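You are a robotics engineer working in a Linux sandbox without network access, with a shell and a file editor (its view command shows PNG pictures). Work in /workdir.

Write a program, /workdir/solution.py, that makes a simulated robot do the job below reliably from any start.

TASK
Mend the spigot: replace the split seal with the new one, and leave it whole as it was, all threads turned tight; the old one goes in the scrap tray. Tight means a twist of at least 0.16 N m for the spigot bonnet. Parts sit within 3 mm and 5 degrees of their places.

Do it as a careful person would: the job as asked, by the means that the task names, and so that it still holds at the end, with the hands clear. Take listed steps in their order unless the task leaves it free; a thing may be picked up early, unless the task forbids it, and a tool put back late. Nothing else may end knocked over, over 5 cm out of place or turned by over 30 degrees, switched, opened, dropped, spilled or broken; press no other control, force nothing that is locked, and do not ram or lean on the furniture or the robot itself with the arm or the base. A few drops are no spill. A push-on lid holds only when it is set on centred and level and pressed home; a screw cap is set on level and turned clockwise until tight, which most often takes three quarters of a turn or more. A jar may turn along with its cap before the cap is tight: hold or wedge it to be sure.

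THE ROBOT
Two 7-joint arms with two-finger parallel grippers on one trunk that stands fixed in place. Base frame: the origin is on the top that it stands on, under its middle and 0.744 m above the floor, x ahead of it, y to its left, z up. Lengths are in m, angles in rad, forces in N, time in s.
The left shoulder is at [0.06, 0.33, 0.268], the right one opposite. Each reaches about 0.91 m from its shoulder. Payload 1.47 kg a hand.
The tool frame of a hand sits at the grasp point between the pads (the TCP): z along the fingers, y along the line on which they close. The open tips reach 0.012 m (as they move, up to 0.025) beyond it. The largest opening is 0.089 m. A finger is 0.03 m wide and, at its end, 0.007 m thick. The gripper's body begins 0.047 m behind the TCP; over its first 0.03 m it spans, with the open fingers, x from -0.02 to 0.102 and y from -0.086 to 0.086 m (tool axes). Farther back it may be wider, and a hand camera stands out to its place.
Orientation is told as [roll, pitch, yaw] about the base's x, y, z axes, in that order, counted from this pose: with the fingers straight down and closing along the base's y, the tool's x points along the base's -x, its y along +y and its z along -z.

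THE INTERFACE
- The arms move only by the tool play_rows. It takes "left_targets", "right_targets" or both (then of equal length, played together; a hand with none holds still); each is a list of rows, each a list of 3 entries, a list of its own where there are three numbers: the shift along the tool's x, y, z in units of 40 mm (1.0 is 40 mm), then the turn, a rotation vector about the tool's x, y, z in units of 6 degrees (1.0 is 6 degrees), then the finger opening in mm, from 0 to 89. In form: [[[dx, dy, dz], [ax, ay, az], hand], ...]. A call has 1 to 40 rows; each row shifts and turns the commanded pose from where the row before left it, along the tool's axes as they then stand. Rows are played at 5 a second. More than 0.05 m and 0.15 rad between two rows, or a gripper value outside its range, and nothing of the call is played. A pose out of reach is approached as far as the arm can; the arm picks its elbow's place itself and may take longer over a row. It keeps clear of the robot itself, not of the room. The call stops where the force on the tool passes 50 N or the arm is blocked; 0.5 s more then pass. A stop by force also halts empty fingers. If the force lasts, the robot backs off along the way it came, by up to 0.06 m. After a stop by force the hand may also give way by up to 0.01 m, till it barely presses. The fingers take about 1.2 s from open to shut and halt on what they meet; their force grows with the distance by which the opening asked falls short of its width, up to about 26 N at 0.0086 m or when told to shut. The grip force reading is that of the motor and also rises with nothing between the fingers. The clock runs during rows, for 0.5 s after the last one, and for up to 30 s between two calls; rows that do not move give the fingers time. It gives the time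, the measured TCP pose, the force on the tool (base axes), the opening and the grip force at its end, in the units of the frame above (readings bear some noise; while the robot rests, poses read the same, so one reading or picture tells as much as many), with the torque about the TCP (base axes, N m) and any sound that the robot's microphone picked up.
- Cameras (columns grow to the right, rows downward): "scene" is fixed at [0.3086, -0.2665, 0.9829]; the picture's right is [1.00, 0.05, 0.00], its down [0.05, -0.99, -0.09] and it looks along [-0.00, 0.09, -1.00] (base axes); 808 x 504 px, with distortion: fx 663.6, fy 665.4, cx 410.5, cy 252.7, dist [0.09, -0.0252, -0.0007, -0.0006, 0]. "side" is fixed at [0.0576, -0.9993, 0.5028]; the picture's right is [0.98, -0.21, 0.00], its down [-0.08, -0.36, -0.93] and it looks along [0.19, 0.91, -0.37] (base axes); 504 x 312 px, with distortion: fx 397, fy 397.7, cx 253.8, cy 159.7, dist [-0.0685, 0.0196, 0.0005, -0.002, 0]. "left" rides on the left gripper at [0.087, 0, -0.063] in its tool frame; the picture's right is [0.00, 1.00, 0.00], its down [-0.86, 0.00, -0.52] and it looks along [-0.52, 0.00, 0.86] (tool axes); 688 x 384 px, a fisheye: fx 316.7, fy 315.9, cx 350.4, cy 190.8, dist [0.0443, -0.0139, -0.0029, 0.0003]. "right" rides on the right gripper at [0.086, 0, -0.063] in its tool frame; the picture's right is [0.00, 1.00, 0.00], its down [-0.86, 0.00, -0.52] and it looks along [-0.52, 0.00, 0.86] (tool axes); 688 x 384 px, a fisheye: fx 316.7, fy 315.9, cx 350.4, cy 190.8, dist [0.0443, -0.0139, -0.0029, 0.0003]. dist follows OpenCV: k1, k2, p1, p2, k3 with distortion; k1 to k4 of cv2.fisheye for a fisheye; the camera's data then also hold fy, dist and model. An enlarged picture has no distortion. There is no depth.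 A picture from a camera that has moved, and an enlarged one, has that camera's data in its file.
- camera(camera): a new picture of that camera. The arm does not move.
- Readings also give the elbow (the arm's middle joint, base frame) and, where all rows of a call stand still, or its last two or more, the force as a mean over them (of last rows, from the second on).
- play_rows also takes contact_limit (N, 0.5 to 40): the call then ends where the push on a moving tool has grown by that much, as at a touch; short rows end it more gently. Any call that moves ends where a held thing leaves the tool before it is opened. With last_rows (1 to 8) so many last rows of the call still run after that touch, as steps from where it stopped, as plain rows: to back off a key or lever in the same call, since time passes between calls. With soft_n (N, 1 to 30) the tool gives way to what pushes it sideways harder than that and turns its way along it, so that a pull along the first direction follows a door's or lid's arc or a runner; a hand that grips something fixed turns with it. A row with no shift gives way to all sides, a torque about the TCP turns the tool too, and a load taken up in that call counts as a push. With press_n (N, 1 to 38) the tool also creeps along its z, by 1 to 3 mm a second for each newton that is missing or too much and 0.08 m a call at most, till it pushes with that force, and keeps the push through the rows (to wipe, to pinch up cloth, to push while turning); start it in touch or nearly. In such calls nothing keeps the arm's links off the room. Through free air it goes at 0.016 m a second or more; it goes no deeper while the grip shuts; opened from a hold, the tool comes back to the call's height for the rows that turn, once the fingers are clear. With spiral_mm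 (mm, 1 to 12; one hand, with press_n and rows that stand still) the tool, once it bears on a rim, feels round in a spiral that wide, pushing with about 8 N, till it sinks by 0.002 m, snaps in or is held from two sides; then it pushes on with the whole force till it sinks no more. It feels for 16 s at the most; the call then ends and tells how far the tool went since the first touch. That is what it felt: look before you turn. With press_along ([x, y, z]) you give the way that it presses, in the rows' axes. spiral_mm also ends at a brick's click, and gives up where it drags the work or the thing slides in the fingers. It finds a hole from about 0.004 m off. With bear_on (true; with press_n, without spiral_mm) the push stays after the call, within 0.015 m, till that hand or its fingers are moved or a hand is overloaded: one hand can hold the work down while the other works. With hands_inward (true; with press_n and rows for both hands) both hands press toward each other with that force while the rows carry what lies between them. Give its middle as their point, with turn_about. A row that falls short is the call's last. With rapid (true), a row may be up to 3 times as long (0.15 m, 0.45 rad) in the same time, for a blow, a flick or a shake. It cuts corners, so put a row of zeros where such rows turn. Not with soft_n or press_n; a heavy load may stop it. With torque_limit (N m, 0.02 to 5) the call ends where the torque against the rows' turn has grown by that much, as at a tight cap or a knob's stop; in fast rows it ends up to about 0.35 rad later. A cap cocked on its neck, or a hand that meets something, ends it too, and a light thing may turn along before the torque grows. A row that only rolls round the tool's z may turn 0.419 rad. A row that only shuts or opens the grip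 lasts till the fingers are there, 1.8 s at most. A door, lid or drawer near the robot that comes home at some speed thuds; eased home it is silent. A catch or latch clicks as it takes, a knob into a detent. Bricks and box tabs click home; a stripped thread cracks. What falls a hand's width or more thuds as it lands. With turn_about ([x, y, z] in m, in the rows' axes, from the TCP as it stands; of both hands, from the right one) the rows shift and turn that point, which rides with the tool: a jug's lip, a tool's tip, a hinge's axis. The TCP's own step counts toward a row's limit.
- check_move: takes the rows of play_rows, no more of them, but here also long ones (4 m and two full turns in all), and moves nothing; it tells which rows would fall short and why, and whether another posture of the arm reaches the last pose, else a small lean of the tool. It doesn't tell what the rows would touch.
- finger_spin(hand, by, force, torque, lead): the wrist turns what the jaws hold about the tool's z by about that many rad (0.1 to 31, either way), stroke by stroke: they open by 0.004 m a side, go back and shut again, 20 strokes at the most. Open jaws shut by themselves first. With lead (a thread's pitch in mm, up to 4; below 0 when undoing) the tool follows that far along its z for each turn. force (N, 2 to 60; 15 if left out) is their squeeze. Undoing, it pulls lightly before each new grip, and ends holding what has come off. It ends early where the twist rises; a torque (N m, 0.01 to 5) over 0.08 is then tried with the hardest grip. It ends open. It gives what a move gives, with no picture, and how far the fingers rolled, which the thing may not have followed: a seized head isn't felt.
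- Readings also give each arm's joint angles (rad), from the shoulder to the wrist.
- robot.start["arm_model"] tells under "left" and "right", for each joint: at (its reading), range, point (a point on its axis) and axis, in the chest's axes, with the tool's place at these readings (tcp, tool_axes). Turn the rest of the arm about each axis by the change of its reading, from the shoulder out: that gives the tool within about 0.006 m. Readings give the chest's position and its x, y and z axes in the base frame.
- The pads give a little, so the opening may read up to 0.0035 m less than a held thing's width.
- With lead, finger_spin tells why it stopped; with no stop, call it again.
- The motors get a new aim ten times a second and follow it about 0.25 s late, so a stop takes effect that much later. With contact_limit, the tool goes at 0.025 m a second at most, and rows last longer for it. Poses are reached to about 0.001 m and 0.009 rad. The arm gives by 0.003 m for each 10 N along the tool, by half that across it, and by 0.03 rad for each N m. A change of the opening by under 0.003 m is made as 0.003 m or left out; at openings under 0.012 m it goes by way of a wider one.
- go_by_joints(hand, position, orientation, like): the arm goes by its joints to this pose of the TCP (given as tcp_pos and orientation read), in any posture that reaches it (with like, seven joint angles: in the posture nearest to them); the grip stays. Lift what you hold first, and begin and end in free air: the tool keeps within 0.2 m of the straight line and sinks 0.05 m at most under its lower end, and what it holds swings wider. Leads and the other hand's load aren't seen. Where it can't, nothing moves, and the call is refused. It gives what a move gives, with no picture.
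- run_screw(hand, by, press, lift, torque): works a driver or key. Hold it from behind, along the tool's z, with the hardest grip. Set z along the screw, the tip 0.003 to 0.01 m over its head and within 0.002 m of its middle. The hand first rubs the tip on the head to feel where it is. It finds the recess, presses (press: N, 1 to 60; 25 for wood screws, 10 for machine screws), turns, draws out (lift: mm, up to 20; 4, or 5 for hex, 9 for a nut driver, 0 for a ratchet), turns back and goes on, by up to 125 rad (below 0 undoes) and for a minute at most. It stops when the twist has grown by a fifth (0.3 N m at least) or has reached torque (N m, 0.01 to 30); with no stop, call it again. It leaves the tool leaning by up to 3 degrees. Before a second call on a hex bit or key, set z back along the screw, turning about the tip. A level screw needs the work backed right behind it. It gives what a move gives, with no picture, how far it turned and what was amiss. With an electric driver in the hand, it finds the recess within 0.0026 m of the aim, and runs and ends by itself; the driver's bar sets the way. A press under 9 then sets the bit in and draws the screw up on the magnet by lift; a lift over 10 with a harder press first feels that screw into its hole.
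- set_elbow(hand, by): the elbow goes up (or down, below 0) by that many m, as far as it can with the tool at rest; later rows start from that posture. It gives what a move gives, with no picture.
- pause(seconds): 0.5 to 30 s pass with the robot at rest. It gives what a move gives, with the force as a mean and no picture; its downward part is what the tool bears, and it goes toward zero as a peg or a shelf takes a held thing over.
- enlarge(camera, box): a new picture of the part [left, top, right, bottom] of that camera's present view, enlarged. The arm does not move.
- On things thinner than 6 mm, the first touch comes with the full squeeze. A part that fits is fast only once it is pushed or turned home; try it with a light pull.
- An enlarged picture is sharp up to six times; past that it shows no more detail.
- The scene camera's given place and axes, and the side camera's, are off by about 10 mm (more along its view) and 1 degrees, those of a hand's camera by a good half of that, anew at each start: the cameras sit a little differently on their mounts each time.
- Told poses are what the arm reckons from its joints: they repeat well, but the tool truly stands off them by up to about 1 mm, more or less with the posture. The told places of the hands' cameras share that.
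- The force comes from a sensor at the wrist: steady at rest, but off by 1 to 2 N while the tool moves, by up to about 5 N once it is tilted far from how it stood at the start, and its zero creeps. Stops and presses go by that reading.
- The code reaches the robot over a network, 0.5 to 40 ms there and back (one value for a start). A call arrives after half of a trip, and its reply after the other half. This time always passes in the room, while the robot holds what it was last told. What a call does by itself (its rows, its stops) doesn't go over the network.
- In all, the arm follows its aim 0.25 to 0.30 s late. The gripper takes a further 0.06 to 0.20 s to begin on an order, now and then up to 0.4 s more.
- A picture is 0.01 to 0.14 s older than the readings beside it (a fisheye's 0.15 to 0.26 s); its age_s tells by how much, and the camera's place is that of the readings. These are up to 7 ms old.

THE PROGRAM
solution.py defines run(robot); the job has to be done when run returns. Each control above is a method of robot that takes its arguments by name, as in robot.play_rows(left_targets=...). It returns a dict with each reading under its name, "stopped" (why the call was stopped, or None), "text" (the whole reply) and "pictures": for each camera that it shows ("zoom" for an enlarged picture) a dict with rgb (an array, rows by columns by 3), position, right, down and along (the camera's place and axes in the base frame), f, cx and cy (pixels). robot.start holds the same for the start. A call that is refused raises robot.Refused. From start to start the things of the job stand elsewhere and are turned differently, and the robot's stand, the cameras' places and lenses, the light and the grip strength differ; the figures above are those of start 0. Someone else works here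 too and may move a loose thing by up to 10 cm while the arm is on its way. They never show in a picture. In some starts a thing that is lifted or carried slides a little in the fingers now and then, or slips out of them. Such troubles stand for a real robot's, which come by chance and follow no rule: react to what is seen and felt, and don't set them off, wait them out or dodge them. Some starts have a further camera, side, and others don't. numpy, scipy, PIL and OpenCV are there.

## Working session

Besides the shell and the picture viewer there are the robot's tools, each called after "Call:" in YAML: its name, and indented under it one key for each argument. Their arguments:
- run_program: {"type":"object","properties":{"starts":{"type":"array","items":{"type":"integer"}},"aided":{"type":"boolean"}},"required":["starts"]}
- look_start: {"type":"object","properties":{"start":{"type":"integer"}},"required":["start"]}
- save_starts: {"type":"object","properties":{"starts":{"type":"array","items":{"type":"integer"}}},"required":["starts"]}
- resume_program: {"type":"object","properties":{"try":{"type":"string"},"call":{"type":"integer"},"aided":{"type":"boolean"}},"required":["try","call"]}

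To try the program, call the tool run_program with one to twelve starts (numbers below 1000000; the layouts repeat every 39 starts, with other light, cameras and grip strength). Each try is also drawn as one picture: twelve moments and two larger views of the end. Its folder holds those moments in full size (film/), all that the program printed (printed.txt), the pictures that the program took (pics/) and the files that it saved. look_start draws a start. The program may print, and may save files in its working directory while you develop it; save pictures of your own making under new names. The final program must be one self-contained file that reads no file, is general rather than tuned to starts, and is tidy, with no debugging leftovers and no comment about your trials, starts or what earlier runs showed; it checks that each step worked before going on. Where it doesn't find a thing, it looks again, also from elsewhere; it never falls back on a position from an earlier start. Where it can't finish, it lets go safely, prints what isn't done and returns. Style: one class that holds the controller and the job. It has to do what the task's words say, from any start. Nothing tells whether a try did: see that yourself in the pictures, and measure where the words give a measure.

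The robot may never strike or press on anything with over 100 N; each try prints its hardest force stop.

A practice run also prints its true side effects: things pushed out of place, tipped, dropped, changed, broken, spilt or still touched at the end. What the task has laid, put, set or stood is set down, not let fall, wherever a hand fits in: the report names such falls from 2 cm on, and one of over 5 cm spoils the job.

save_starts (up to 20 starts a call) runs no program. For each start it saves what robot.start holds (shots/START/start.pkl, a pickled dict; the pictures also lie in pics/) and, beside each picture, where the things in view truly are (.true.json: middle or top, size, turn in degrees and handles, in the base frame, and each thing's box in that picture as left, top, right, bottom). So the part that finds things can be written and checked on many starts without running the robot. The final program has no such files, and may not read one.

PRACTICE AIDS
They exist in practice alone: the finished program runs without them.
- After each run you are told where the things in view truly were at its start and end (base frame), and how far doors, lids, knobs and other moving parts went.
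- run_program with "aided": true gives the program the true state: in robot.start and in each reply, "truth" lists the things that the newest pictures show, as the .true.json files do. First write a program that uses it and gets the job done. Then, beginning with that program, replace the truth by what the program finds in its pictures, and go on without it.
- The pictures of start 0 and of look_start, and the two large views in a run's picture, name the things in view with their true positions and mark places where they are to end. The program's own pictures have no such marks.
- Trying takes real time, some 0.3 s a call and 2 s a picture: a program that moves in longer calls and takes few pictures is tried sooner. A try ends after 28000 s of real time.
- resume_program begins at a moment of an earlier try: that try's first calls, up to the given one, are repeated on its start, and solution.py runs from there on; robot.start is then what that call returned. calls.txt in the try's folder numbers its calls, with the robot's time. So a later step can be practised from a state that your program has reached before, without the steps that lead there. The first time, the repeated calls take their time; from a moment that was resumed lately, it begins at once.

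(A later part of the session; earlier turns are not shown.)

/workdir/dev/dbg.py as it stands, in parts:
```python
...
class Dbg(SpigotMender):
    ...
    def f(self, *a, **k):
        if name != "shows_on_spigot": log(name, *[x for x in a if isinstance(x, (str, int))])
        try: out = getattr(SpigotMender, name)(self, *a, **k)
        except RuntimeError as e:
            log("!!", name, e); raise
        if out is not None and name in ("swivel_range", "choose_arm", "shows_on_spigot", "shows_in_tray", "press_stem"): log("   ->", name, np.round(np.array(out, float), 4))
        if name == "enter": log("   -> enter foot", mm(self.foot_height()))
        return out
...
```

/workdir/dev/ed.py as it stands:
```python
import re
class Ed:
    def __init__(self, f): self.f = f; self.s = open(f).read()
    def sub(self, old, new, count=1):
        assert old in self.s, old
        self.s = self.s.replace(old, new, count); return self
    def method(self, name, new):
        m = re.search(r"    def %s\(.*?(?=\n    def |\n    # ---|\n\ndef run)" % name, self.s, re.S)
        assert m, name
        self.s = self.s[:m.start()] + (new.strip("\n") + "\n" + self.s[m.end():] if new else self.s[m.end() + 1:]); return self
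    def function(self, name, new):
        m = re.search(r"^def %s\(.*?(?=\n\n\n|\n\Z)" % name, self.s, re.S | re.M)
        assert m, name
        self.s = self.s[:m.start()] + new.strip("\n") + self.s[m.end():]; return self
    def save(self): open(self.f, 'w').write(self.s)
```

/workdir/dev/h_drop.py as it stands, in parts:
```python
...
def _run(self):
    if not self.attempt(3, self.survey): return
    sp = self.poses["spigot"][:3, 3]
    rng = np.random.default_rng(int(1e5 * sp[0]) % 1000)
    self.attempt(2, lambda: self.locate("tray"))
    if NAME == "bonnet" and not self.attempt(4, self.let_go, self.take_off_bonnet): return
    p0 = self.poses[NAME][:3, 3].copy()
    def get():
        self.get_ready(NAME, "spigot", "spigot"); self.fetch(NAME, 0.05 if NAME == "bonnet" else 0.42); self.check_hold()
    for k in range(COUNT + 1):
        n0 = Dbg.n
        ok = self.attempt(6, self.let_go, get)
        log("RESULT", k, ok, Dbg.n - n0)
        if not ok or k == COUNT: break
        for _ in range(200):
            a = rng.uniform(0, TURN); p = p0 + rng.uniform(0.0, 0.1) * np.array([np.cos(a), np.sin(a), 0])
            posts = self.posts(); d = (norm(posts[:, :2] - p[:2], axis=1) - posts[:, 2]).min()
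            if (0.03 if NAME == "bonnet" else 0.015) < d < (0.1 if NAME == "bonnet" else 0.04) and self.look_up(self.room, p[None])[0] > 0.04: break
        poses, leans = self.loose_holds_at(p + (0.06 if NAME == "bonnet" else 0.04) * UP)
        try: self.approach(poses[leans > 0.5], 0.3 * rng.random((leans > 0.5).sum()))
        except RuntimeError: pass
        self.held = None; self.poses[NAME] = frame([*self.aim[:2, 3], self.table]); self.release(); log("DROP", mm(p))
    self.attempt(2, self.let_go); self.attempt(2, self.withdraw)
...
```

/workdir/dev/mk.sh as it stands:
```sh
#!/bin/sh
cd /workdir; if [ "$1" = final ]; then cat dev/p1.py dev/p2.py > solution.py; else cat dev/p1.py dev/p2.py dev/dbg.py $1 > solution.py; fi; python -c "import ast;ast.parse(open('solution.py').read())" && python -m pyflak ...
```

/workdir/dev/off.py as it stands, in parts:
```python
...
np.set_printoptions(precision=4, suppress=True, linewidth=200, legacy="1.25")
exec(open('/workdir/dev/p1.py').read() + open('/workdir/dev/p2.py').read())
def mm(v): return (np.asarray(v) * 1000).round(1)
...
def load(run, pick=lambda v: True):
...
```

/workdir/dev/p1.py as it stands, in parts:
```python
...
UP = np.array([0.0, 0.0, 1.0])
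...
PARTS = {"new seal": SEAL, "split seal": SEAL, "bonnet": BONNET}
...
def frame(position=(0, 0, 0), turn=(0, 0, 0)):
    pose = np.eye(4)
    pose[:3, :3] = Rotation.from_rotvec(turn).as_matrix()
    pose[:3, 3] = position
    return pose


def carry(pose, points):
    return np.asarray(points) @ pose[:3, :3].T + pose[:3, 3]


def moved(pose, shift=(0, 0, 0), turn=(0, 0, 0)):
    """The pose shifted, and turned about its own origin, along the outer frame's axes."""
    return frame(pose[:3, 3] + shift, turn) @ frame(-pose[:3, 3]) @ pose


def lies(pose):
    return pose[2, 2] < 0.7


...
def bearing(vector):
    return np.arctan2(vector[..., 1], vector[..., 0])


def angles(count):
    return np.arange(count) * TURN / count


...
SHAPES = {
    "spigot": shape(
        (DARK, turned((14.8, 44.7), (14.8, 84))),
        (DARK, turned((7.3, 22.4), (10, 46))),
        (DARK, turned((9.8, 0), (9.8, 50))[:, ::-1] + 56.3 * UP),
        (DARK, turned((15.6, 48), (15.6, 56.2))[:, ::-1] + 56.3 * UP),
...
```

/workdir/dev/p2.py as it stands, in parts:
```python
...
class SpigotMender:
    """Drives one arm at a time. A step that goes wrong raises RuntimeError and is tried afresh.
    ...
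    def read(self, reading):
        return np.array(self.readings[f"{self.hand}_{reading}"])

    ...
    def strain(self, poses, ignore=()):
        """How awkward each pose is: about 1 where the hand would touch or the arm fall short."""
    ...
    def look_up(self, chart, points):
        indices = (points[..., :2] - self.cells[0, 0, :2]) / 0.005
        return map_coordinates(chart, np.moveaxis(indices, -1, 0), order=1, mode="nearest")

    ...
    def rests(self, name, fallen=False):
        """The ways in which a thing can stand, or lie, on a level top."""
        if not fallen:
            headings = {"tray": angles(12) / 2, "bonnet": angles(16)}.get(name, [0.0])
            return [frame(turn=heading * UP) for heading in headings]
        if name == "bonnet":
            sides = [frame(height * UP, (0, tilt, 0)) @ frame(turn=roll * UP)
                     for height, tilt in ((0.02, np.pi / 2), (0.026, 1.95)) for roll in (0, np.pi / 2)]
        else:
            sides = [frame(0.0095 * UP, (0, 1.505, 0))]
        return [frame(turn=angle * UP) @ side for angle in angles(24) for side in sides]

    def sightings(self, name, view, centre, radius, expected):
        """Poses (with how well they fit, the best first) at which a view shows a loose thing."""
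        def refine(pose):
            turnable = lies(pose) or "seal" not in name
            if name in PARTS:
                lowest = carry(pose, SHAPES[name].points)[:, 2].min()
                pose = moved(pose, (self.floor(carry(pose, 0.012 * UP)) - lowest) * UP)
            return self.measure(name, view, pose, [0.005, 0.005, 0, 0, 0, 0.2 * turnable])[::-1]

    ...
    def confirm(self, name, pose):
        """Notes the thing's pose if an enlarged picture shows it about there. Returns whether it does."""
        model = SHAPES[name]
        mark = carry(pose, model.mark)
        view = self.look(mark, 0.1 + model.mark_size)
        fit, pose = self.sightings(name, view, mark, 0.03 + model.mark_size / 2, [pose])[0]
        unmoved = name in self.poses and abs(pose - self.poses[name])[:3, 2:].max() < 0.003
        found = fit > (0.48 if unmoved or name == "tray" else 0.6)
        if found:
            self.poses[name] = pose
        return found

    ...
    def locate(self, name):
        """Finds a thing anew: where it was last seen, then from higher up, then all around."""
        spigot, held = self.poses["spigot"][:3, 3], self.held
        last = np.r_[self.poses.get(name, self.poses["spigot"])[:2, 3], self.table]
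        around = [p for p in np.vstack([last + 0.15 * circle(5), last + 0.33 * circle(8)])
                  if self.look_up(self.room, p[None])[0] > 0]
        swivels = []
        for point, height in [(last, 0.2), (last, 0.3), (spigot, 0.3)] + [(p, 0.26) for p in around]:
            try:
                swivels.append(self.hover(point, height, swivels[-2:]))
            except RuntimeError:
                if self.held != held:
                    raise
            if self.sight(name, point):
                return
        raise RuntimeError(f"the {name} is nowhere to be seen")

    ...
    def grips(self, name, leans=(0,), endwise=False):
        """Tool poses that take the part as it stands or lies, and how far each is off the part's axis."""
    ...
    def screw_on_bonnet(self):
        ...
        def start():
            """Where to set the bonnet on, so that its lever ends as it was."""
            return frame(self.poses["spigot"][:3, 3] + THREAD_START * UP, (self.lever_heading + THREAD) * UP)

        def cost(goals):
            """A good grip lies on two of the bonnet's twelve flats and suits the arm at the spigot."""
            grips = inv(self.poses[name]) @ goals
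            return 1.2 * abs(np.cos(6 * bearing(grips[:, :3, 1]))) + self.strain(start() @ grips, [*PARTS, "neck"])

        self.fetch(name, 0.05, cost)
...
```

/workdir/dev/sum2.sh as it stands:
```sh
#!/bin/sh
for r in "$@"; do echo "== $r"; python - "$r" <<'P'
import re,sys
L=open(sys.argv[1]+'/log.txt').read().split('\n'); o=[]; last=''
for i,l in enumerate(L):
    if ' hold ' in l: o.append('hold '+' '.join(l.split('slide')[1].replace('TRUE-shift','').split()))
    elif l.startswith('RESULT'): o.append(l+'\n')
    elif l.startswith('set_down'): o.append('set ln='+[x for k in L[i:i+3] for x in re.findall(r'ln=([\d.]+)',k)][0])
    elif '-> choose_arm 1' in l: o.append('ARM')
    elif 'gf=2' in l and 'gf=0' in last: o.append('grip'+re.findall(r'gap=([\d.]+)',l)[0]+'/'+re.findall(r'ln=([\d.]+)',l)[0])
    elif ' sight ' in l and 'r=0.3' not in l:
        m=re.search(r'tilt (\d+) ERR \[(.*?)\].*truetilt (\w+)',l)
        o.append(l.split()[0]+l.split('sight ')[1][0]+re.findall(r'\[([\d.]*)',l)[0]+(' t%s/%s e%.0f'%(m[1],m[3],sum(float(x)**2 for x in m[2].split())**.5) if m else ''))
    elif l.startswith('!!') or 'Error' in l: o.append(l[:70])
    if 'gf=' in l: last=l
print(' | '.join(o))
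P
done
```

```bash
cd /workdir && dev/sum2.sh runs/031*
```

```text
== runs/031_start0
ARM | #23n0.35 t86/0 e193 | #24n0.41 t86/0 e177 | #28n0.87 t0/0 e1 | #32t0.98 t0/0 e1 | grip39.6/0.00 | grip39.3/0.00 | grip38.4/0.00 | grip39.3/0.01 | set ln=0.01 | #77b0.89 t0/0 e1 | #81b0.0 t0/0 e73 | !! pick_up the bonnet is no longer where it was | #87b0.92 t0/0 e1 | #90b0.89 t0/0 e1 | grip39.9/0.00 | hold 0.0 [0.7 0.6 0. ] tilt 0 | RESULT 0 True 22
 | #104b0.91 t0/0 e1 | #108b0.93 t0/0 e1 | grip38.4/0.00 | hold -0.0 [ 0.5 -0.3 0.5] tilt 0 | RESULT 1 True 15
 | #125b0.44 t112/100 e3 | #126b0.46 t112/100 e3 | #130b0.52 t112/100 e2 | #131b0.43 t90/100 e5 | #132b0.28 t90/100 e212 | #136b0.39 t112/100 e4 | #137b0.33 t0/100 e26 | #141b0.61 t112/100 e5 | #145b0.46 t112/100 e4 | !! pick_up the bonnet is no longer where it was | #151b0.43 t112/100 e3 | #152b0.45 t112/100 e3 | #156b0.3 t112/100 e4 | #157b0.32 t90/100 e5 | #161b0.48 t112/100 e3 | #162b0.32 t0/100 e209 | #163b0.49 t90/100 e4 | #167b0.41 t0/100 e185 | #168b0.43 t0/100 e185 | #169b0.2 t0/100 e217 | #173b0.37 t112/100 e7 | #174b0.37 t90/100 e15 | #181b0.46 t112/100 e2 | #185b0.33 t112/100 e3 | #189b0.37 t112/100 e8 | #193b0.31 t90/100 e387 | #246b0.35 t112/100 e2 | #250b0.39 t90/100 e4 | #251b0.31 t0/100 e449 | !! locate the bonnet is nowhere to be seen | #255b0.5 t112/100 e2 | #259b0.42 t0/100 e262 | #260b0.42 t0/100 e262 | #261b0.47 t112/100 e3 | #265b0.44 t90/100 e4 | #266b0.26 t112/100 e260 | #270b0.4 t112/100 e5 | #271b0.39 t90/100 e4 | #275b0.48 t112/100 e4 | #276b0.28 t90/100 e254 | #280b0.18 t90/100 e207 | #281b0.18 t0/100 e212 | #282b0.21 t0/100 e212 | #286b0.45 t112/100 e2 | #290b0.3 t0/100 e280 | #291b0.35 t90/100 e4 | #292b0.36 t90/100 e4 | #296b0.35 t112/100 e8 | #300b0.3 t90/100 e367 | #301b0.31 t90/100 e387 | #302b0.16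 t0/100 e242 | #377b0.39 t90/100 e5 | #378b0.39 t90/100 e4 | !! locate the bonnet is nowhere to be seen | #382b0.34 t90/100 e3 | #386b0.33 t90/100 e5 | #387b0.42 t112/100 e4 | #391b0.46 t90/100 e272 | #392b0.4 t90/100 e3 | #397b0.48 t112/100 e3 | #401b0.43 t90/100 e14 | #406b0.41 t112/100 e3 | #407b0.42 t112/100 e3 | #414b0.34 t90/100 e4 | #418b0.25 t0/100 e251 | #422b0.26 t90/100 e257 | #423b0.29 t90/100 e257 | !! locate the bonnet is nowhere to be seen | #524b0.41 t90/100 e4 | #528b0.38 t112/100 e5 | #529b0.23 t0/100 e206 | #530b0.4 t90/100 e3 | #534b0.37 t112/100 e3 | #535b0.38 t112/100 e4 | #539b0.35 t90/100 e4 | #540b0.35 t90/100 e4 | #541b0.29 t90/100 e252 | #545b0.37 t90/100 e272 | #546b0.32 t90/100 e275 | #547b0.32 t90/100 e272 | #554b0.41 t90/100 e4 | #555b0.2 t0/100 e189 | #559b0.59 t112/100 e3 | #560b0.29 t90/100 e322 | #567b0.52 t90/100 e3 | #576b0.74 t112/100 e3 | !! pick_up the arm finds no free way to the place | #626b0.61 t0/100 e292 | !! pick_up the arm finds no free way to the place | RESULT 2 False 511

== runs/031_start22
ARM | #23n0.88 t0/0 e1 | #27t0.92 t0/0 e2 | grip38.6/0.01 | grip39.4/0.00 | grip39.8/0.00 | grip40.2/0.00 | set ln=0.01 | #72b0.89 t0/0 e2 | #76b0.0 t0/0 e94 | !! pick_up the bonnet is no longer where it was | #82b0.89 t0/0 e3 | #85b0.99 t0/0 e2 | grip38.2/0.00 | hold -0.0 [-0.3 1.2 -1.1] tilt 0 | RESULT 0 True 22
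 | #99b0.86 t0/0 e2 | #103b0.94 t0/0 e2 | grip40.2/0.00 | hold -0.0 [ 0.1 1. -1.4] tilt 0 | RESULT 1 True 15
 | #117b0.41 t90/101 e2 | #121b0.55 t112/101 e3 | #122b0.58 t112/101 e3 | #126b0.2 t112/101 e459 | #130b0.28 t90/101 e371 | #134b0.46 t112/101 e4 | #135b0.43 t112/101 e3 | #142b0.49 t0/101 e347 | #143b0.57 t0/101 e346 | #150b0.4 t112/101 e5 | #151b0.21 t90/101 e185 | #155b0.38 t90/101 e3 | #156b0.35 t90/101 e3 | #167b0.19 t112/101 e408 | !! locate the bonnet is nowhere to be seen | #171b0.47 t90/101 e2 | #175b0.56 t112/101 e4 | #176b0.53 t112/101 e4 | #183b0.25 t90/101 e370 | #184b0.26 t0/101 e176 | #188b0.44 t112/101 e4 | #189b0.45 t112/101 e4 | #196b0.56 t0/101 e346 | #197b0.56 t0/101 e347 | #198b0.2 t0/101 e177 | #205b0.39 t112/101 e6 | #206b0.26 t0/101 e195 | #210b0.35 t90/101 e3 | #211b0.36 t90/101 e4 | #222b0.23 t112/101 e403 | !! locate the bonnet is nowhere to be seen | #226b0.62 t112/101 e4 | #231b0.36 t90/101 e3 | !! pick_up the bonnet is no longer where it was | #237b0.48 t112/101 e3 | #241b0.45 t112/101 e3 | #242b0.25 t90/101 e290 | #243b0.43 t112/101 e3 | #247b0.41 t112/101 e5 | #248b0.26 t90/101 e335 | #253b0.39 t90/101 e351 | #254b0.36 t112/101 e348 | #255b0.24 t0/101 e173 | #259b0.49 t90/101 e4 | #260b0.19 t0/101 e178 | #264b0.26 t90/101 e241 | #265b0.31 t0/101 e24 | #269b0.34 t112/101 e4 | #273b0.51 t0/101 e356 | #274b0.5 t0/101 e358 | #278b0.44 t112/101 e4 | #279b0.23 t0/101 e200 | #284b0.17 t112/101 e316 | #285b0.33 t0/101 e176 | #289b0.37 t90/101 e3 | #294b0.49 t90/101 e4 | #299b0.24 t112/101 e411 | #300b0.34 t90/101 e2 | !! locate the bonnet is nowhere to be seen | #304b0.52 t112/101 e4 | #308b0.51 t112/101 e3 | #309b0.52 t112/101 e3 | #313b0.49 t90/101 e363 | #314b0.16 t112/101 e417 | #318b0.46 t112/101 e3 | #322b0.46 t112/101 e4 | #323b0.46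 t112/101 e4 | #327b0.42 t112/101 e5 | #328b0.44 t90/101 e3 | #335b0.54 t112/101 e4 | #339b0.43 t112/101 e4 | #343b0.39 t112/101 e4 | #344b0.2 t112/101 e189 | #352b0.27 t112/101 e7 | #356b0.52 t112/101 e4 | !! locate the bonnet is nowhere to be seen | #360b0.5 t112/101 e3 | #361b0.48 t112/101 e3 | #365b0.5 t90/101 e3 | #366b0.22 t0/101 e166 | #370b0.4 t112/101 e4 | #371b0.24 t0/101 e179 | #375b0.53 t112/101 e3 | #380b0.41 t112/101 e274 | #381b0.41 t90/101 e386 | #385b0.46 t112/101 e4 | #389b0.39 t90/101 e3 | #390b0.28 t0/101 e164 | #394b0.58 t0/101 e363 | #395b0.3 t112/101 e5 | #396b0.22 t90/101 e166 | #400b0.37 t112/101 e4 | #408b0.37 t90/101 e3 | #416b0.17 t112/101 e400 | !! locate the bonnet is nowhere to be seen | RESULT 2 False 305

== runs/031_start26
ARM | #25n0.5 t86/0 e101 | #26n0.77 t0/0 e1 | #30t0.97 t0/0 e1 | grip40.0/0.00 | grip39.2/0.00 | grip38.8/0.00 | grip39.2/0.00 | set ln=0.01 | #75b0.89 t0/0 e1 | #79b0.95 t0/0 e1 | grip40.0/0.01 | hold -0.0 [-0.2 -0.1 -0.7] tilt 0 | RESULT 0 True 13
 | #93b0.96 t0/0 e1 | #97b0.95 t0/0 e1 | grip39.6/0.01 | hold -0.0 [ 0.9 -0. 0.1] tilt 0 | RESULT 1 True 15
 | #111b0.51 t112/101 e3 | #112b0.52 t112/101 e3 | #116b0.5 t112/101 e3 | #117b0.41 t0/101 e305 | #121b0.49 t112/101 e4 | #122b0.28 t112/101 e263 | #126b0.44 t90/101 e3 | #127b0.25 t0/101 e281 | #131b0.43 t112/101 e5 | #135b0.44 t90/101 e3 | #136b0.46 t90/101 e3 | #140b0.48 t112/101 e3 | #141b0.48 t112/101 e3 | #145b0.25 t90/101 e599 | #149b0.23 t90/101 e389 | #150b0.23 t90/101 e389 | #157b0.39 t90/101 e3 | #162b0.43 t112/101 e4 | #167b0.12 t112/101 e603 | !! locate the bonnet is nowhere to be seen | #171b0.41 t112/101 e5 | #175b0.43 t0/101 e294 | #176b0.45 t112/101 e3 | #177b0.45 t112/101 e3 | #181b0.48 t112/101 e3 | #182b0.27 t112/101 e266 | #186b0.31 t90/101 e10 |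 #187b0.22 t0/101 e272 | #191b0.39 t112/101 e3 | #192b0.39 t90/101 e4 | #196b0.57 t90/101 e3 | #197b0.27 t90/101 e247 | #201b0.41 t112/101 e3 | #202b0.42 t112/101 e3 | #206b0.17 t0/101 e267 | #210b0.22 t0/101 e292 | #214b0.18 t0/101 e287 | #215b0.19 t0/101 e287 | #223b0.37 t90/101 e3 | #224b0.39 t90/101 e3 | #233b0.16 t112/101 e379 | !! locate the bonnet is nowhere to be seen | #237b0.56 t90/101 e3 | #241b0.47 t112/101 e3 | #242b0.2 t112/101 e262 | #246b0.4 t112/101 e2 | #247b0.39 t112/101 e3 | #251b0.57 t0/101 e427 | #255b0.19 t0/101 e252 | #259b0.3 t112/101 e4 | #263b0.48 t112/101 e4 | #264b0.22 t0/101 e226 | #268b0.45 t112/101 e4 | #275b0.27 t90/101 e406 | #283b0.41 t90/101 e3 | #303b0.21 t90/101 e318 | #304b0.29 t90/101 e254 | #305b0.26 t90/101 e256 | #337b0.21 t112/101 e366 | #338b0.25 t90/101 e250 | #339b0.28 t90/101 e254 | #371b0.46 t112/101 e456 | #372b0.44 t112/101 e455 | !! locate the bonnet is nowhere to be seen | #377b0.47 t90/101 e3 | #381b0.53 t112/101 e2 | #382b0.51 t112/101 e2 | #386b0.49 t112/101 e3 | #387b0.22 t0/101 e238 | #392b0.43 t112/101 e3 | #393b0.25 t90/101 e415 | #397b0.33 t112/101 e6 | #398b0.27 t0/101 e276 | #402b0.39 t90/101 e3 | #406b0.43 t90/101 e3 | #410b0.52 t112/101 e3 | #414b0.15 t0/101 e267 | #426b0.41 t90/101 e3 | !! locate the bonnet is nowhere to be seen | #512b0.51 t90/101 e3 | #513b0.49 t90/101 e3 | #517b0.54 t112/101 e3 | #518b0.21 t0/101 e248 | #522b0.51 t90/101 e3 | #523b0.26 t112/101 e264 | #527b0.47 t90/101 e5 | #528b0.16 t90/101 e270 | #532b0.37 t112/101 e3 | #533b0.19 t0/101 e258 | #537b0.41 t90/101 e3 | #541b0.49 t112/101 e3 | #542b0.23 t90/101 e242 | #543b0.49 t112/101 e3 | #547b0.46 t112/101 e4 | #548b0.34 t112/101 e467 | #549b0.48 t112/101 e4 | #553b0.3 t90/101 e371 | #554b0.18 t0/101 e275 | #558b0.19 t0/101 e301 | #565b0.32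 t90/101 e4 | #569b0.4 t112/101 e3 | #573b0.44 t90/101 e5 | #577b0.13 t112/101 e421 | #578b0.45 t90/101 e3 | !! locate the bonnet is nowhere to be seen | #582b0.52 t90/101 e3 | #586b0.41 t112/101 e5 | #587b0.42 t112/101 e5 | #591b0.48 t112/101 e4 | #595b0.58 t0/101 e437 | #599b0.31 t112/101 e5 | #600b0.22 t0/101 e266 | #604b0.43 t90/101 e3 | #605b0.2 t0/101 e235 | #606b0.41 t90/101 e3 | #610b0.48 t112/101 e3 | #615b0.37 t112/101 e3 | #616b0.35 t112/101 e3 | #623b0.3 t90/101 e406 | #628b0.21 t0/101 e282 | #633b0.18 t90/101 e503 | #649b0.26 t90/101 e254 | #650b0.28 t0/101 e257 | #651b0.18 t112/101 e375 | #683b0.23 t90/101 e250 | #684b0.26 t0/101 e259 | #685b0.14 t90/101 e281 | #717b0.5 t112/101 e456 | #718b0.41 t112/101 e456 | !! locate the bonnet is nowhere to be seen | RESULT 2 False 613

== runs/031_start30
ARM | #26n0.87 t0/0 e0 | #30t0.97 t0/0 e1 | grip38.8/0.00 | grip39.2/0.00 | grip39.6/0.00 | grip40.0/0.01 | set ln=0.00 | #75b1.0 t0/0 e1 | #79b0.97 t0/0 e0 | grip39.6/0.00 | hold 1.9 [0.7 0.2 2. ] tilt 1 | RESULT 0 True 13
 | #93b0.65 t112/113 e1 | #97b0.75 t112/113 e1 | grip38.8/0.35 | set ln=0.00 | #113b0.68 t112/113 e1 | #117b0.63 t112/113 e1 | grip38.8/0.53 | set ln=0.00 | #133b0.66 t112/117 e2 | #137b0.64 t112/117 e2 | grip39.6/0.53 | set ln=0.00 | #153b0.73 t112/113 e1 | #157b0.61 t112/113 e1 | grip38.4/0.70 | set ln=0.01 | #173b0.65 t112/117 e2 | #177b0.65 t112/117 e2 | #181b0.69 t112/117 e2 | grip39.6/0.53 | set ln=0.00 | #197b0.72 t112/113 e1 | #201b0.66 t112/113 e1 | grip38.4/0.52 | set ln=0.00 | #217b0.64 t112/117 e2 | #221b0.68 t112/117 e2 | grip40.0/0.53 | set ln=0.00 | #237b0.75 t112/113 e1 | #241b0.72 t112/113 e1 | grip38.8/0.52 | set ln=0.00 | #257b0.7 t112/113 e1 | #261b0.54 t112/113 e1 | #265b0.64 t112/113 e1 | #269b0.63 t112/113 e1 | grip38.8/0.52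 | set ln=0.00 | #285b0.67 t112/117 e2 | #289b0.71 t112/117 e2 | grip40.0/0.53 | set ln=0.00 | #305b0.81 t112/113 e1 | #309b0.71 t112/113 e1 | grip38.4/0.53 | set ln=0.00 | #325b0.65 t112/117 e2 | #329b0.72 t112/117 e2 | grip39.6/0.52 | set ln=0.01 | #345b0.72 t112/113 e1 | #349b0.59 t112/113 e1 | #354b0.77 t112/113 e1 | grip51.2/0.53 | !! pick_up the fingers did not close on the bonnet | #364b0.72 t112/117 e2 | #369b0.62 t112/117 e2 | grip50.4/0.34 | !! pick_up the fingers did not close on the bonnet | #379b0.64 t112/117 e2 | #383b0.59 t112/117 e3 | !! pick_up the bonnet is no longer where it was | RESULT 1 False 296
```

```bash
cd /workdir && cat > tmp/e.py <<'E'
import sys; sys.path.insert(0,'dev')
from ed import Ed
e=Ed('dev/p2.py')
e.sub('''        if name == "bonnet":
            sides = [frame(height * UP, (0, tilt, 0)) @ frame(turn=roll * UP)
                     for height, tilt in ((0.02, np.pi / 2), (0.026, 1.95)) for roll in (0, np.pi / 2)]
        else:
            sides = [frame(0.0095 * UP, (0, 1.505, 0))]
''','''        sides = []
        for roll in angles(8 if name == "bonnet" else 1):
            tilted = [frame(turn=(0, tilt, 0)) @ frame(turn=roll * UP) for tilt in np.arange(1.45, 2.1, 0.01)]
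            tilted = [moved(pose, -carry(pose, SHAPES[name].points)[:, 2].min() * UP) for pose in tilted]
            sides.append(min(tilted, key=lambda pose: carry(pose, 0.44 * PARTS[name].height * UP)[2]))
''')
e.sub('''            turnable = lies(pose) or "seal" not in name
''','''            tilt, turn = 0.2 * (lies(pose) and name == "bonnet"), 0.2 * (lies(pose) or "seal" not in name)
''')
e.sub("[0.005, 0.005, 0, 0, 0, 0.2 * turnable]","[0.005, 0.005, 0, tilt, tilt, turn]")
e.sub("0.44 * PARTS[name].height * UP","PARTS[name].height * UP / 2.05")
e.save()
E
python tmp/e.py
cat > tmp/t7.py <<'E'
exec(open('/workdir/dev/off.py').read())
import time
m=SpigotMender.__new__(SpigotMender)
for nm,k in (('bonnet',8),('new seal',1)): print([(round(np.degrees(np.arccos(p[2,2]))),mm(p[2,3])) for p in m.rests(nm,True)[:k]])
K=int(sys.argv[1])
for run in sys.argv[2:]:
    d=pickle.load(open(run+'/dbg.pkl','rb'))
    ns=[v['n'] for v in d['views'] if any(a[0]=='bonnet' for a in v.get('asks',[])) and v['n']>92][::K]
    o={'wide':[],'zoom':[],'false':[]}; T=[]
    for m,view,v in load(run,lambda v:v['n'] in ns):
        t=v['truth'].get('spigot bonnet')
        if not t: continue
        _,c,r,exp=[a for a in v['asks'] if a[0]=='bonnet'][0]
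        t0=time.time(); f=m.sightings('bonnet',view,c,r,exp); T.append(time.time()-t0)
        if not f: continue
        e=norm(carry(f[0][1],0.031*UP)-t['centre']); tilt=np.degrees(np.arccos(f[0][1][2,2]))
        s=f"{f[0][0]:.2f}/{e*1000:.0f}/{tilt-t['tilt']:.0f}"
        if r<0.2 and norm(c-t['centre'])>0.06: o['false'].append(f"#{v['n']}:{f[0][0]:.2f}")
        else: o['zoom' if r<0.2 else 'wide'].append((f"#{v['n']}:" if r<0.2 and f[0][0]<0.75 else '')+s)
    print(run,round(max(T),1)); [print('  ',k,*x) for k,x in o.items()]
E
python tmp/t7.py 9 runs/031*; python - <<'E'
import pickle
d=pickle.load(open('/workdir/runs/031_start0/dbg.pkl','rb')); last=None
for v in d['views']:
    t=v['truth'].get('leaflet')
    if t and abs(t['centre'][1]+0.1)<0.1 and t['centre']!=last: last=t['centre']; print(v['n'],last,t['yaw'],v['tool'][:3,3].round(3))
E
```

```text
[(117, 27.6), (107, 25.4), (103, 24.2), (102, 24.0), (109, 26.0), (102, 24.0), (103, 24.2), (107, 25.4)]
[(87, 9.6)]
runs/031_start0 3.2
   wide 0.93/1/nan 0.59/185/nan 0.92/2/-2 0.42/456/4 0.94/3/-1 0.95/3/0 0.84/3/-2
   zoom 0.91/2/-0 #151:0.68/2/0 0.89/2/0 0.89/1/0 0.92/2/0 0.98/2/1
   false #260:0.42 #290:0.37 #422:0.24 #541:0.33
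runs/031_start22 3.0
   wide 0.95/2/nan 0.40/407/-4 0.50/369/1 0.40/408/-1 0.86/1/3 0.87/1/-2 0.90/2/0 0.93/3/1
   zoom 0.91/2/-0 0.94/1/-0 #356:0.71/5/11 #389:0.71/2/-1
   false #126:0.34 #143:0.57 #197:0.56 #254:0.40 #285:0.33 #371:0.29
runs/031_start26 3.2
   wide 0.40/301/-1 0.92/1/-1 0.94/0/1 0.88/1/0 0.38/298/-101 0.51/381/9 0.41/281/nan
   zoom 0.96/1/0 0.92/1/-0 0.88/1/-1 #202:0.57/3/0 0.96/1/-0 0.88/1/-0 0.93/1/-1 0.96/1/-1 #527:0.68/2/7 0.94/1/-0 0.80/1/-1
   false #187:0.22 #275:0.26 #337:0.22 #414:0.16 #542:0.24 #683:0.22
runs/031_start30 0.0
   wide 0.99/1/-1
   zoom 0.92/1/-0 0.90/0/-0 0.98/1/-0 0.86/1/-0 0.92/0/-0
   false
5 [0.498, -0.128, 0.129] -63.0 [ 0.275 -0.183  0.29 ]
193 [0.513, -0.09, 0.129] -71.0 [0.264 0.22  0.253]
421 [0.521, -0.08, 0.129] -74.0 [0.278 0.252 0.252]
622 [0.522, -0.079, 0.129] -74.0 [0.232 0.162 0.226]/workdir/tmp/t7.py:16: RuntimeWarning: invalid value encountered in arccos
  e=norm(carry(f[0][1],0.031*UP)-t['centre']); tilt=np.degrees(np.arccos(f[0][1][2,2]))
```

```bash
cd /workdir && grep SPIGOT runs/031_start0/log.txt | cut -c1-150; awk '/#1[2-9][0-9] t=/' runs/031_start0/log.txt | cut -c1-100 | head -24; python - <<'E'
import pickle
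d=pickle.load(open('/workdir/runs/031_start0/dbg.pkl','rb'))
print([(v['n'],v['truth']['leaflet']['centre'][:2],v['truth']['leaflet']['yaw']) for v in d['views'] if 'leaflet' in v['truth'] and 100<v['n']<260])
E
```

```text
   SPIGOT [ 259.6 -195.8   -3.3] ERR [-0.4  0.2  0.7] yaw 90 truetilt 0 mount [-2.8  8.3  6.6] left False
   #120 t=161.9 n=7  xy=[121.2 -92.4] h=200.6 sw=1.05 ln=0.00 F=[-0.4, -0.1, 0.1] Tz=0.01 gap=54.1 g
   #123 t=170.0 n=28  xy=[121.1 -91.7] h=298.8 sw=-2.10 ln=0.00 F=[-0.1, -0.2, 0.4] Tz=0.0 gap=54.1 
   #128 t=177.2 n=16  xy=[ 260.1 -195.6] h=299.7 sw=-0.70 ln=0.00 F=[-0.3, 0.2, 0.2] Tz=0.0 gap=54.1
   #134 t=186.8 n=20  xy=[271.4 -91.9] h=260.9 sw=1.40 ln=0.00 F=[0.1, 0.0, 0.0] Tz=0.0 gap=54.1 gf=
   #139 t=197.7 n=34  xy=[167.4  51.1] h=260.3 sw=-2.45 ln=0.00 F=[-0.3, 0.1, 0.1] Tz=0.0 gap=54.1 g
   #142 t=202.0 n=3  xy=[167.4  51.1] h=260.3 sw=-2.45 ln=0.00 F=[-0.3, 0.1, 0.3] Tz=0.0 gap=60.0 gf
   #144 t=204.5 n=9  xy=[252.8 -92.6] h=114.8 sw=-2.63 ln=0.35 F=[0.6, -0.4, 1.3] Tz=0.0 gap=60.0 gf
   #147 t=207.3 n=7  xy=[253.2 -92.6] h=174.8 sw=-2.63 ln=0.35 F=[0.2, -0.4, 1.2] Tz=-0.02 gap=60.0 
   #149 t=209.7 n=9  xy=[233.3 -78.8] h=199.9 sw=-2.10 ln=0.00 F=[-0.3, 0.2, -0.1] Tz=0.0 gap=60.0 g
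   #154 t=219.4 n=28  xy=[233.4 -78.5] h=299.1 sw=1.05 ln=0.00 F=[-0.3, -0.3, 0.6] Tz=0.0 gap=60.0 g
   #159 t=226.6 n=14  xy=[ 259.6 -196. ] h=298.2 sw=-0.35 ln=0.00 F=[-0.1, -0.3, 0.4] Tz=0.01 gap=60
   #165 t=235.0 n=14  xy=[383.4 -78.7] h=260.4 sw=-2.10 ln=0.00 F=[-0.5, -0.2, 0.7] Tz=0.0 gap=60.0 
   #171 t=247.1 n=34  xy=[279.5  63.9] h=260.2 sw=1.75 ln=0.00 F=[0.0, 0.0, 0.3] Tz=0.0 gap=60.0 gf=
   #176 t=255.2 n=21  xy=[111.9   9.7] h=260.4 sw=-0.00 ln=0.00 F=[0.0, -0.4, 0.6] Tz=0.01 gap=60.0 
   #179 t=260.4 n=14  xy=[ 111.6 -166.1] h=260.7 sw=-1.40 ln=0.00 F=[-0.2, 0.1, 0.3] Tz=0.0 gap=60.0
   #183 t=271.4 n=38  xy=[ 279.5 -221.3] h=260.1 sw=2.10 ln=0.01 F=[0.0, -0.2, 0.4] Tz=0.0 gap=60.0 
   #187 t=277.7 n=15  xy=[466.5 155.2] h=259.3 sw=0.35 ln=0.00 F=[-0.3, 0.6, 0.6] Tz=-0.01 gap=60.0 
   #191 t=285.9 n=21  xy=[264.2 220.4] h=256.6 sw=-1.68 ln=0.17 F=[0.4, -0.2, 0.9] Tz=0.0 gap=60.0 g
   #195 t=298.0 n=40  xy=[ 66.9 123.1] h=256.9 sw=1.49 ln=0.18 F=[0.5, 0.0, 0.4] Tz=0.01 gap=60.0 gf
   #196 t=300.0 n=7  xy=[-31.3 124.7] h=256.6 sw=1.49 ln=0.17 F=[0.4, -0.3, 0.5] Tz=0.0 gap=60.0 gf=
[(103, [0.498, -0.128], -63.0), (104, [0.498, -0.128], -63.0), (108, [0.498, -0.128], -63.0), (113, [0.498, -0.128], -63.0), (121, [0.498, -0.128], -63.0), (124, [0.498, -0.128], -63.0), (125, [0.498, -0.128], -63.0), (126, [0.498, -0.128], -63.0), (129, [0.498, -0.128], -63.0), (130, [0.498, -0.128], -63.0), (131, [0.498, -0.128], -63.0), (132, [0.498, -0.128], -63.0), (135, [0.498, -0.128], -63.0), (136, [0.498, -0.128], -63.0), (137, [0.498, -0.128], -63.0), (140, [0.498, -0.128], -63.0), (141, [0.498, -0.128], -63.0), (145, [0.498, -0.128], -63.0), (150, [0.498, -0.128], -63.0), (151, [0.498, -0.128], -63.0), (152, [0.498, -0.128], -63.0), (155, [0.498, -0.128], -63.0), (156, [0.498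, -0.128], -63.0), (157, [0.498, -0.128], -63.0), (160, [0.498, -0.128], -63.0), (161, [0.498, -0.128], -63.0), (162, [0.498, -0.128], -63.0), (163, [0.498, -0.128], -63.0), (166, [0.498, -0.128], -63.0), (167, [0.498, -0.128], -63.0), (168, [0.498, -0.128], -63.0), (169, [0.498, -0.128], -63.0), (172, [0.498, -0.128], -63.0), (173, [0.498, -0.128], -63.0), (174, [0.498, -0.128], -63.0), (177, [0.498, -0.128], -63.0), (180, [0.498, -0.128], -63.0), (181, [0.498, -0.128], -63.0), (184, [0.498, -0.128], -63.0), (185, [0.498, -0.128], -63.0), (188, [0.611, 0.37], -81.0), (189, [0.611, 0.37], -81.0), (192, [0.611, 0.37], -81.0), (193, [0.513, -0.09], -71.0), (245, [0.513, -0.09], -71.0), (246, [0.513, -0.09], -71.0), (249, [0.513, -0.09], -71.0), (250, [0.513, -0.09], -71.0), (251, [0.513, -0.09], -71.0), (254, [0.513, -0.09], -71.0), (255, [0.513, -0.09], -71.0), (258, [0.513, -0.09], -71.0), (259, [0.513, -0.09], -71.0)]
```

View /workdir/runs/031_start0/film.png

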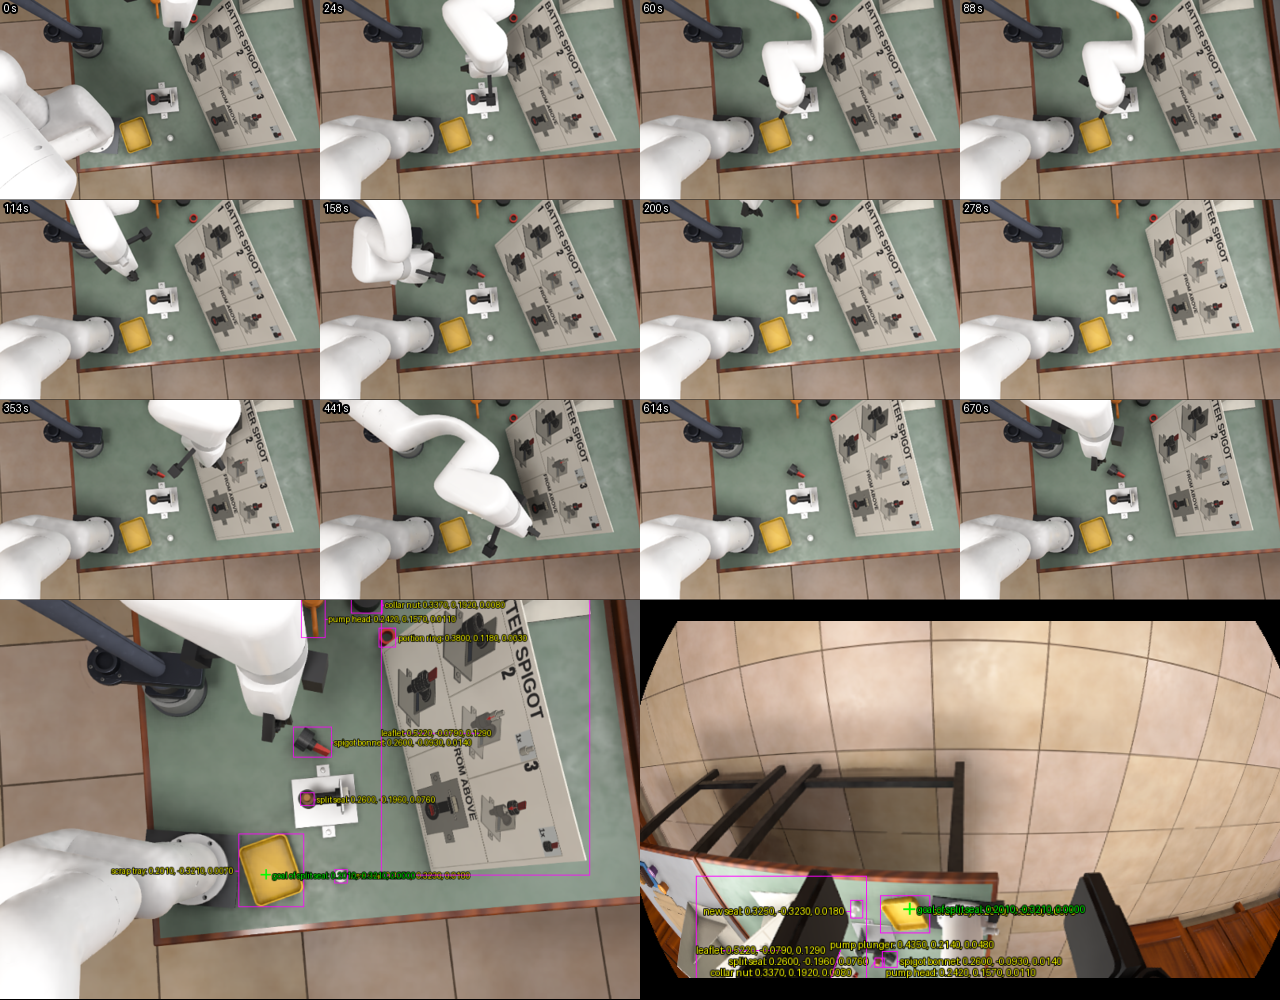

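```bash
cd /workdir && cat > tmp/e.py <<'E'
import sys; sys.path.insert(0,'dev')
from ed import Ed
e=Ed('dev/p2.py')
e.sub('''                  if self.look_up(self.room, p[None])[0] > 0]''','''                  if self.look_up(self.room, np.linspace(spigot, p)).min() > -0.015]''')
e.sub("[(p, 0.26) for p in around]","[(p, 0.34) for p in around]")
e.sub('''        found = fit > (0.48 if unmoved or name == "tray" else 0.6)
''','''        found = fit > {"tray": 0.48, "bonnet": 0.68}.get(name, 0.6) - 0.12 * unmoved
''')
e.sub('''            return 1.2 * abs(np.cos(6 * bearing(grips[:, :3, 1]))) + self.strain(start() @ grips, [*PARTS, "neck"])
''','''            strains = np.minimum(self.strain(start() @ grips, [*PARTS, "neck"]), 2)
            return np.where(grips[:, 2, 2] < -0.999, strains, 2) + 1.2 * abs(np.cos(6 * bearing(grips[:, :3, 1])))
''')
e.save()
E
python tmp/e.py; sed -i "s/^print(' | '.join(o))/print('\\\\n'.join(x[:700] for x in ' | '.join(o).split('\\\\n')[1:]))/" dev/sum2.sh; tail -4 dev/sum2.sh; sed -i 's/ok = self.attempt(6,/ok = self.attempt(4,/' dev/h_drop.py; dev/mk.sh dev/h_drop.py
```

```text
    if 'gf=' in l: last=l
print('\n'.join(x[:700] for x in ' | '.join(o).split('\n')[1:]))
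P
done
1483 solution.py
```

Call:
run_program:
  starts: [0,22,26,13]
  aided: true

```text
start 0: the program ran to its end; ended at 802 s after 522 calls; force stops 0; side effects: none; picture: runs/032_start0/film.png
truly, at the start (base frame, m): new seal middle [0.325, -0.323, 0.018], turned 71.0 degrees; spigot bonnet middle [0.26, -0.196, 0.1], turned -81.0 degrees; scrap tray top [0.201, -0.321, 0.0], turned -156.0 degrees; leaflet middle [0.498, -0.128, 0.129], turned -63.0 degrees; portion ring middle [0.38, 0.118, 0.003], turned -81.0 degrees
truly, at the end (base frame, m): new seal middle [0.325, -0.323, 0.018], turned 71.0 degrees; spigot bonnet middle [0.17, -0.108, 0.027], turned 97.0 degrees; split seal middle [0.26, -0.196, 0.076], turned -81.0 degrees; scrap tray top [0.201, -0.321, 0.0], turned -156.0 degrees; scrap tray middle [0.201, -0.321, 0.007], turned 24.0 degrees; pump head middle [0.242, 0.157, 0.011], turned 9.0 degrees; leaflet middle [0.542, -0.122, 0.129], turned -74.0 degrees; portion ring middle [0.38, 0.118, 0.003], turned -81.0 degrees; collar nut middle [0.337, 0.192, 0.008], turned -81.0 degrees
Trouble: the bonnet is no longer where it was
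Trouble: the bonnet cannot be taken from above
Trouble: the bonnet cannot be taken from above
Trouble: stopped in row 5 (left hand): the arm was blocked; the commanded pose is now the measured one

start 22: the program ran to its end; ended at 672 s after 331 calls; force stops 0; side effects: none; picture: runs/032_start22/film.png
truly, at the start (base frame, m): new seal middle [0.203, -0.098, 0.016], turned 17.0 degrees; spigot bonnet middle [0.26, -0.17, 0.098], turned -86.0 degrees; scrap tray top [0.177, -0.01, -0.001], turned 83.0 degrees; leaflet middle [0.555, -0.125, 0.127], turned -85.0 degrees; portion ring middle [0.41, 0.131, 0.002], turned -86.0 degrees; pump plunger middle [0.474, 0.221, 0.047], turned -86.0 degrees; scrap tray middle [0.177, -0.01, 0.006], turned -97.0 degrees; collar nut middle [0.374, 0.209, 0.006], turned -86.0 degrees
truly, at the end (base frame, m): new seal middle [0.203, -0.098, 0.016], turned 17.0 degrees; spigot bonnet middle [0.328, -0.113, 0.028], turned -146.0 degrees; split seal middle [0.26, -0.17, 0.074], turned -86.0 degrees; scrap tray top [0.177, -0.01, -0.001], turned 83.0 degrees; letter tile middle [0.22, 0.695, 0.002], turned -84.0 degrees; letter tile middle [0.293, 0.7, 0.002], turned -81.0 degrees
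Trouble: the bonnet is nowhere to be seen
Trouble: the bonnet is no longer where it was
Trouble: the bonnet is no longer where it was
Trouble: the bonnet is nowhere to be seen

start 26: the program ran to its end; ended at 493 s after 315 calls; force stops 0; side effects: none; picture: runs/032_start26/film.png
truly, at the start (base frame, m): new seal middle [0.292, -0.325, 0.018], turned 91.0 degrees; spigot bonnet middle [0.237, -0.173, 0.1], turned -87.0 degrees; scrap tray top [0.112, -0.106, 0.0], turned 68.0 degrees; leaflet middle [0.491, -0.146, 0.129], turned -77.0 degrees; portion ring middle [0.39, 0.126, 0.003], turned -87.0 degrees; pump plunger middle [0.455, 0.215, 0.048], turned -87.0 degrees; collar nut middle [0.356, 0.204, 0.008], turned -87.0 degrees; pump head middle [0.257, 0.179, 0.011], turned 3.0 degrees
truly, at the end (base frame, m): new seal middle [0.292, -0.325, 0.018], turned 91.0 degrees; spigot bonnet middle [0.298, -0.013, 0.012], turned 130.0 degrees; split seal middle [0.237, -0.173, 0.076], turned -87.0 degrees; scrap tray top [0.112, -0.106, 0.0], turned 68.0 degrees; portion ring middle [0.39, 0.126, 0.003], turned -87.0 degrees; leaflet middle [0.533, -0.128, 0.129], turned -89.0 degrees; pump head middle [0.257, 0.179, 0.011], turned 3.0 degrees; scrap tray middle [0.112, -0.106, 0.007], turned -112.0 degrees; collar nut middle [0.356, 0.204, 0.008], turned -87.0 degrees; pump plunger middle [0.455, 0.215, 0.048], turned -87.0 degrees; valve ball middle [0.235, 0.307, 0.009], turned -87.0 degrees; syrup server middle [0.358, 0.334, 0.046], turned -87.0 degrees
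Trouble: the bonnet cannot be taken from above
Trouble: the bonnet cannot be taken from above
Trouble: stopped in row 8 (left hand): the arm was blocked; the commanded pose is now the measured one
Trouble: the fingers did not close on the bonnet

start 13: the program ran to its end; ended at 213 s after 138 calls; force stops 0; side effects: none; picture: runs/032_start13/film.png
truly, at the start (base frame, m): new seal middle [0.287, -0.223, 0.019], turned 140.0 degrees; spigot bonnet middle [0.263, -0.124, 0.101], turned -77.0 degrees; scrap tray top [0.226, 0.002, 0.002], turned 127.0 degrees; leaflet middle [0.499, -0.053, 0.13], turned -84.0 degrees; scrap tray middle [0.226, 0.002, 0.009], turned -53.0 degrees
truly, at the end (base frame, m): new seal middle [0.287, -0.223, 0.019], turned 140.0 degrees; spigot bonnet middle [0.177, -0.061, 0.011], turned 7.0 degrees; split seal middle [0.263, -0.124, 0.077], turned -77.0 degrees; scrap tray top [0.23, 0.005, 0.002], turned 129.0 degrees; scrap tray middle [0.23, 0.005, 0.009], turned -51.0 degrees; leaflet middle [0.499, -0.053, 0.13], turned -84.0 degrees; pump head middle [0.225, 0.226, 0.013], turned 13.0 degrees; portion ring middle [0.365, 0.196, 0.005], turned -77.0 degrees
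Trouble: the hand touched something on its way down
Trouble: the hand touched something on its way down
Trouble: the hand touched something on its way down
Trouble: the hand touched something on its way down
```

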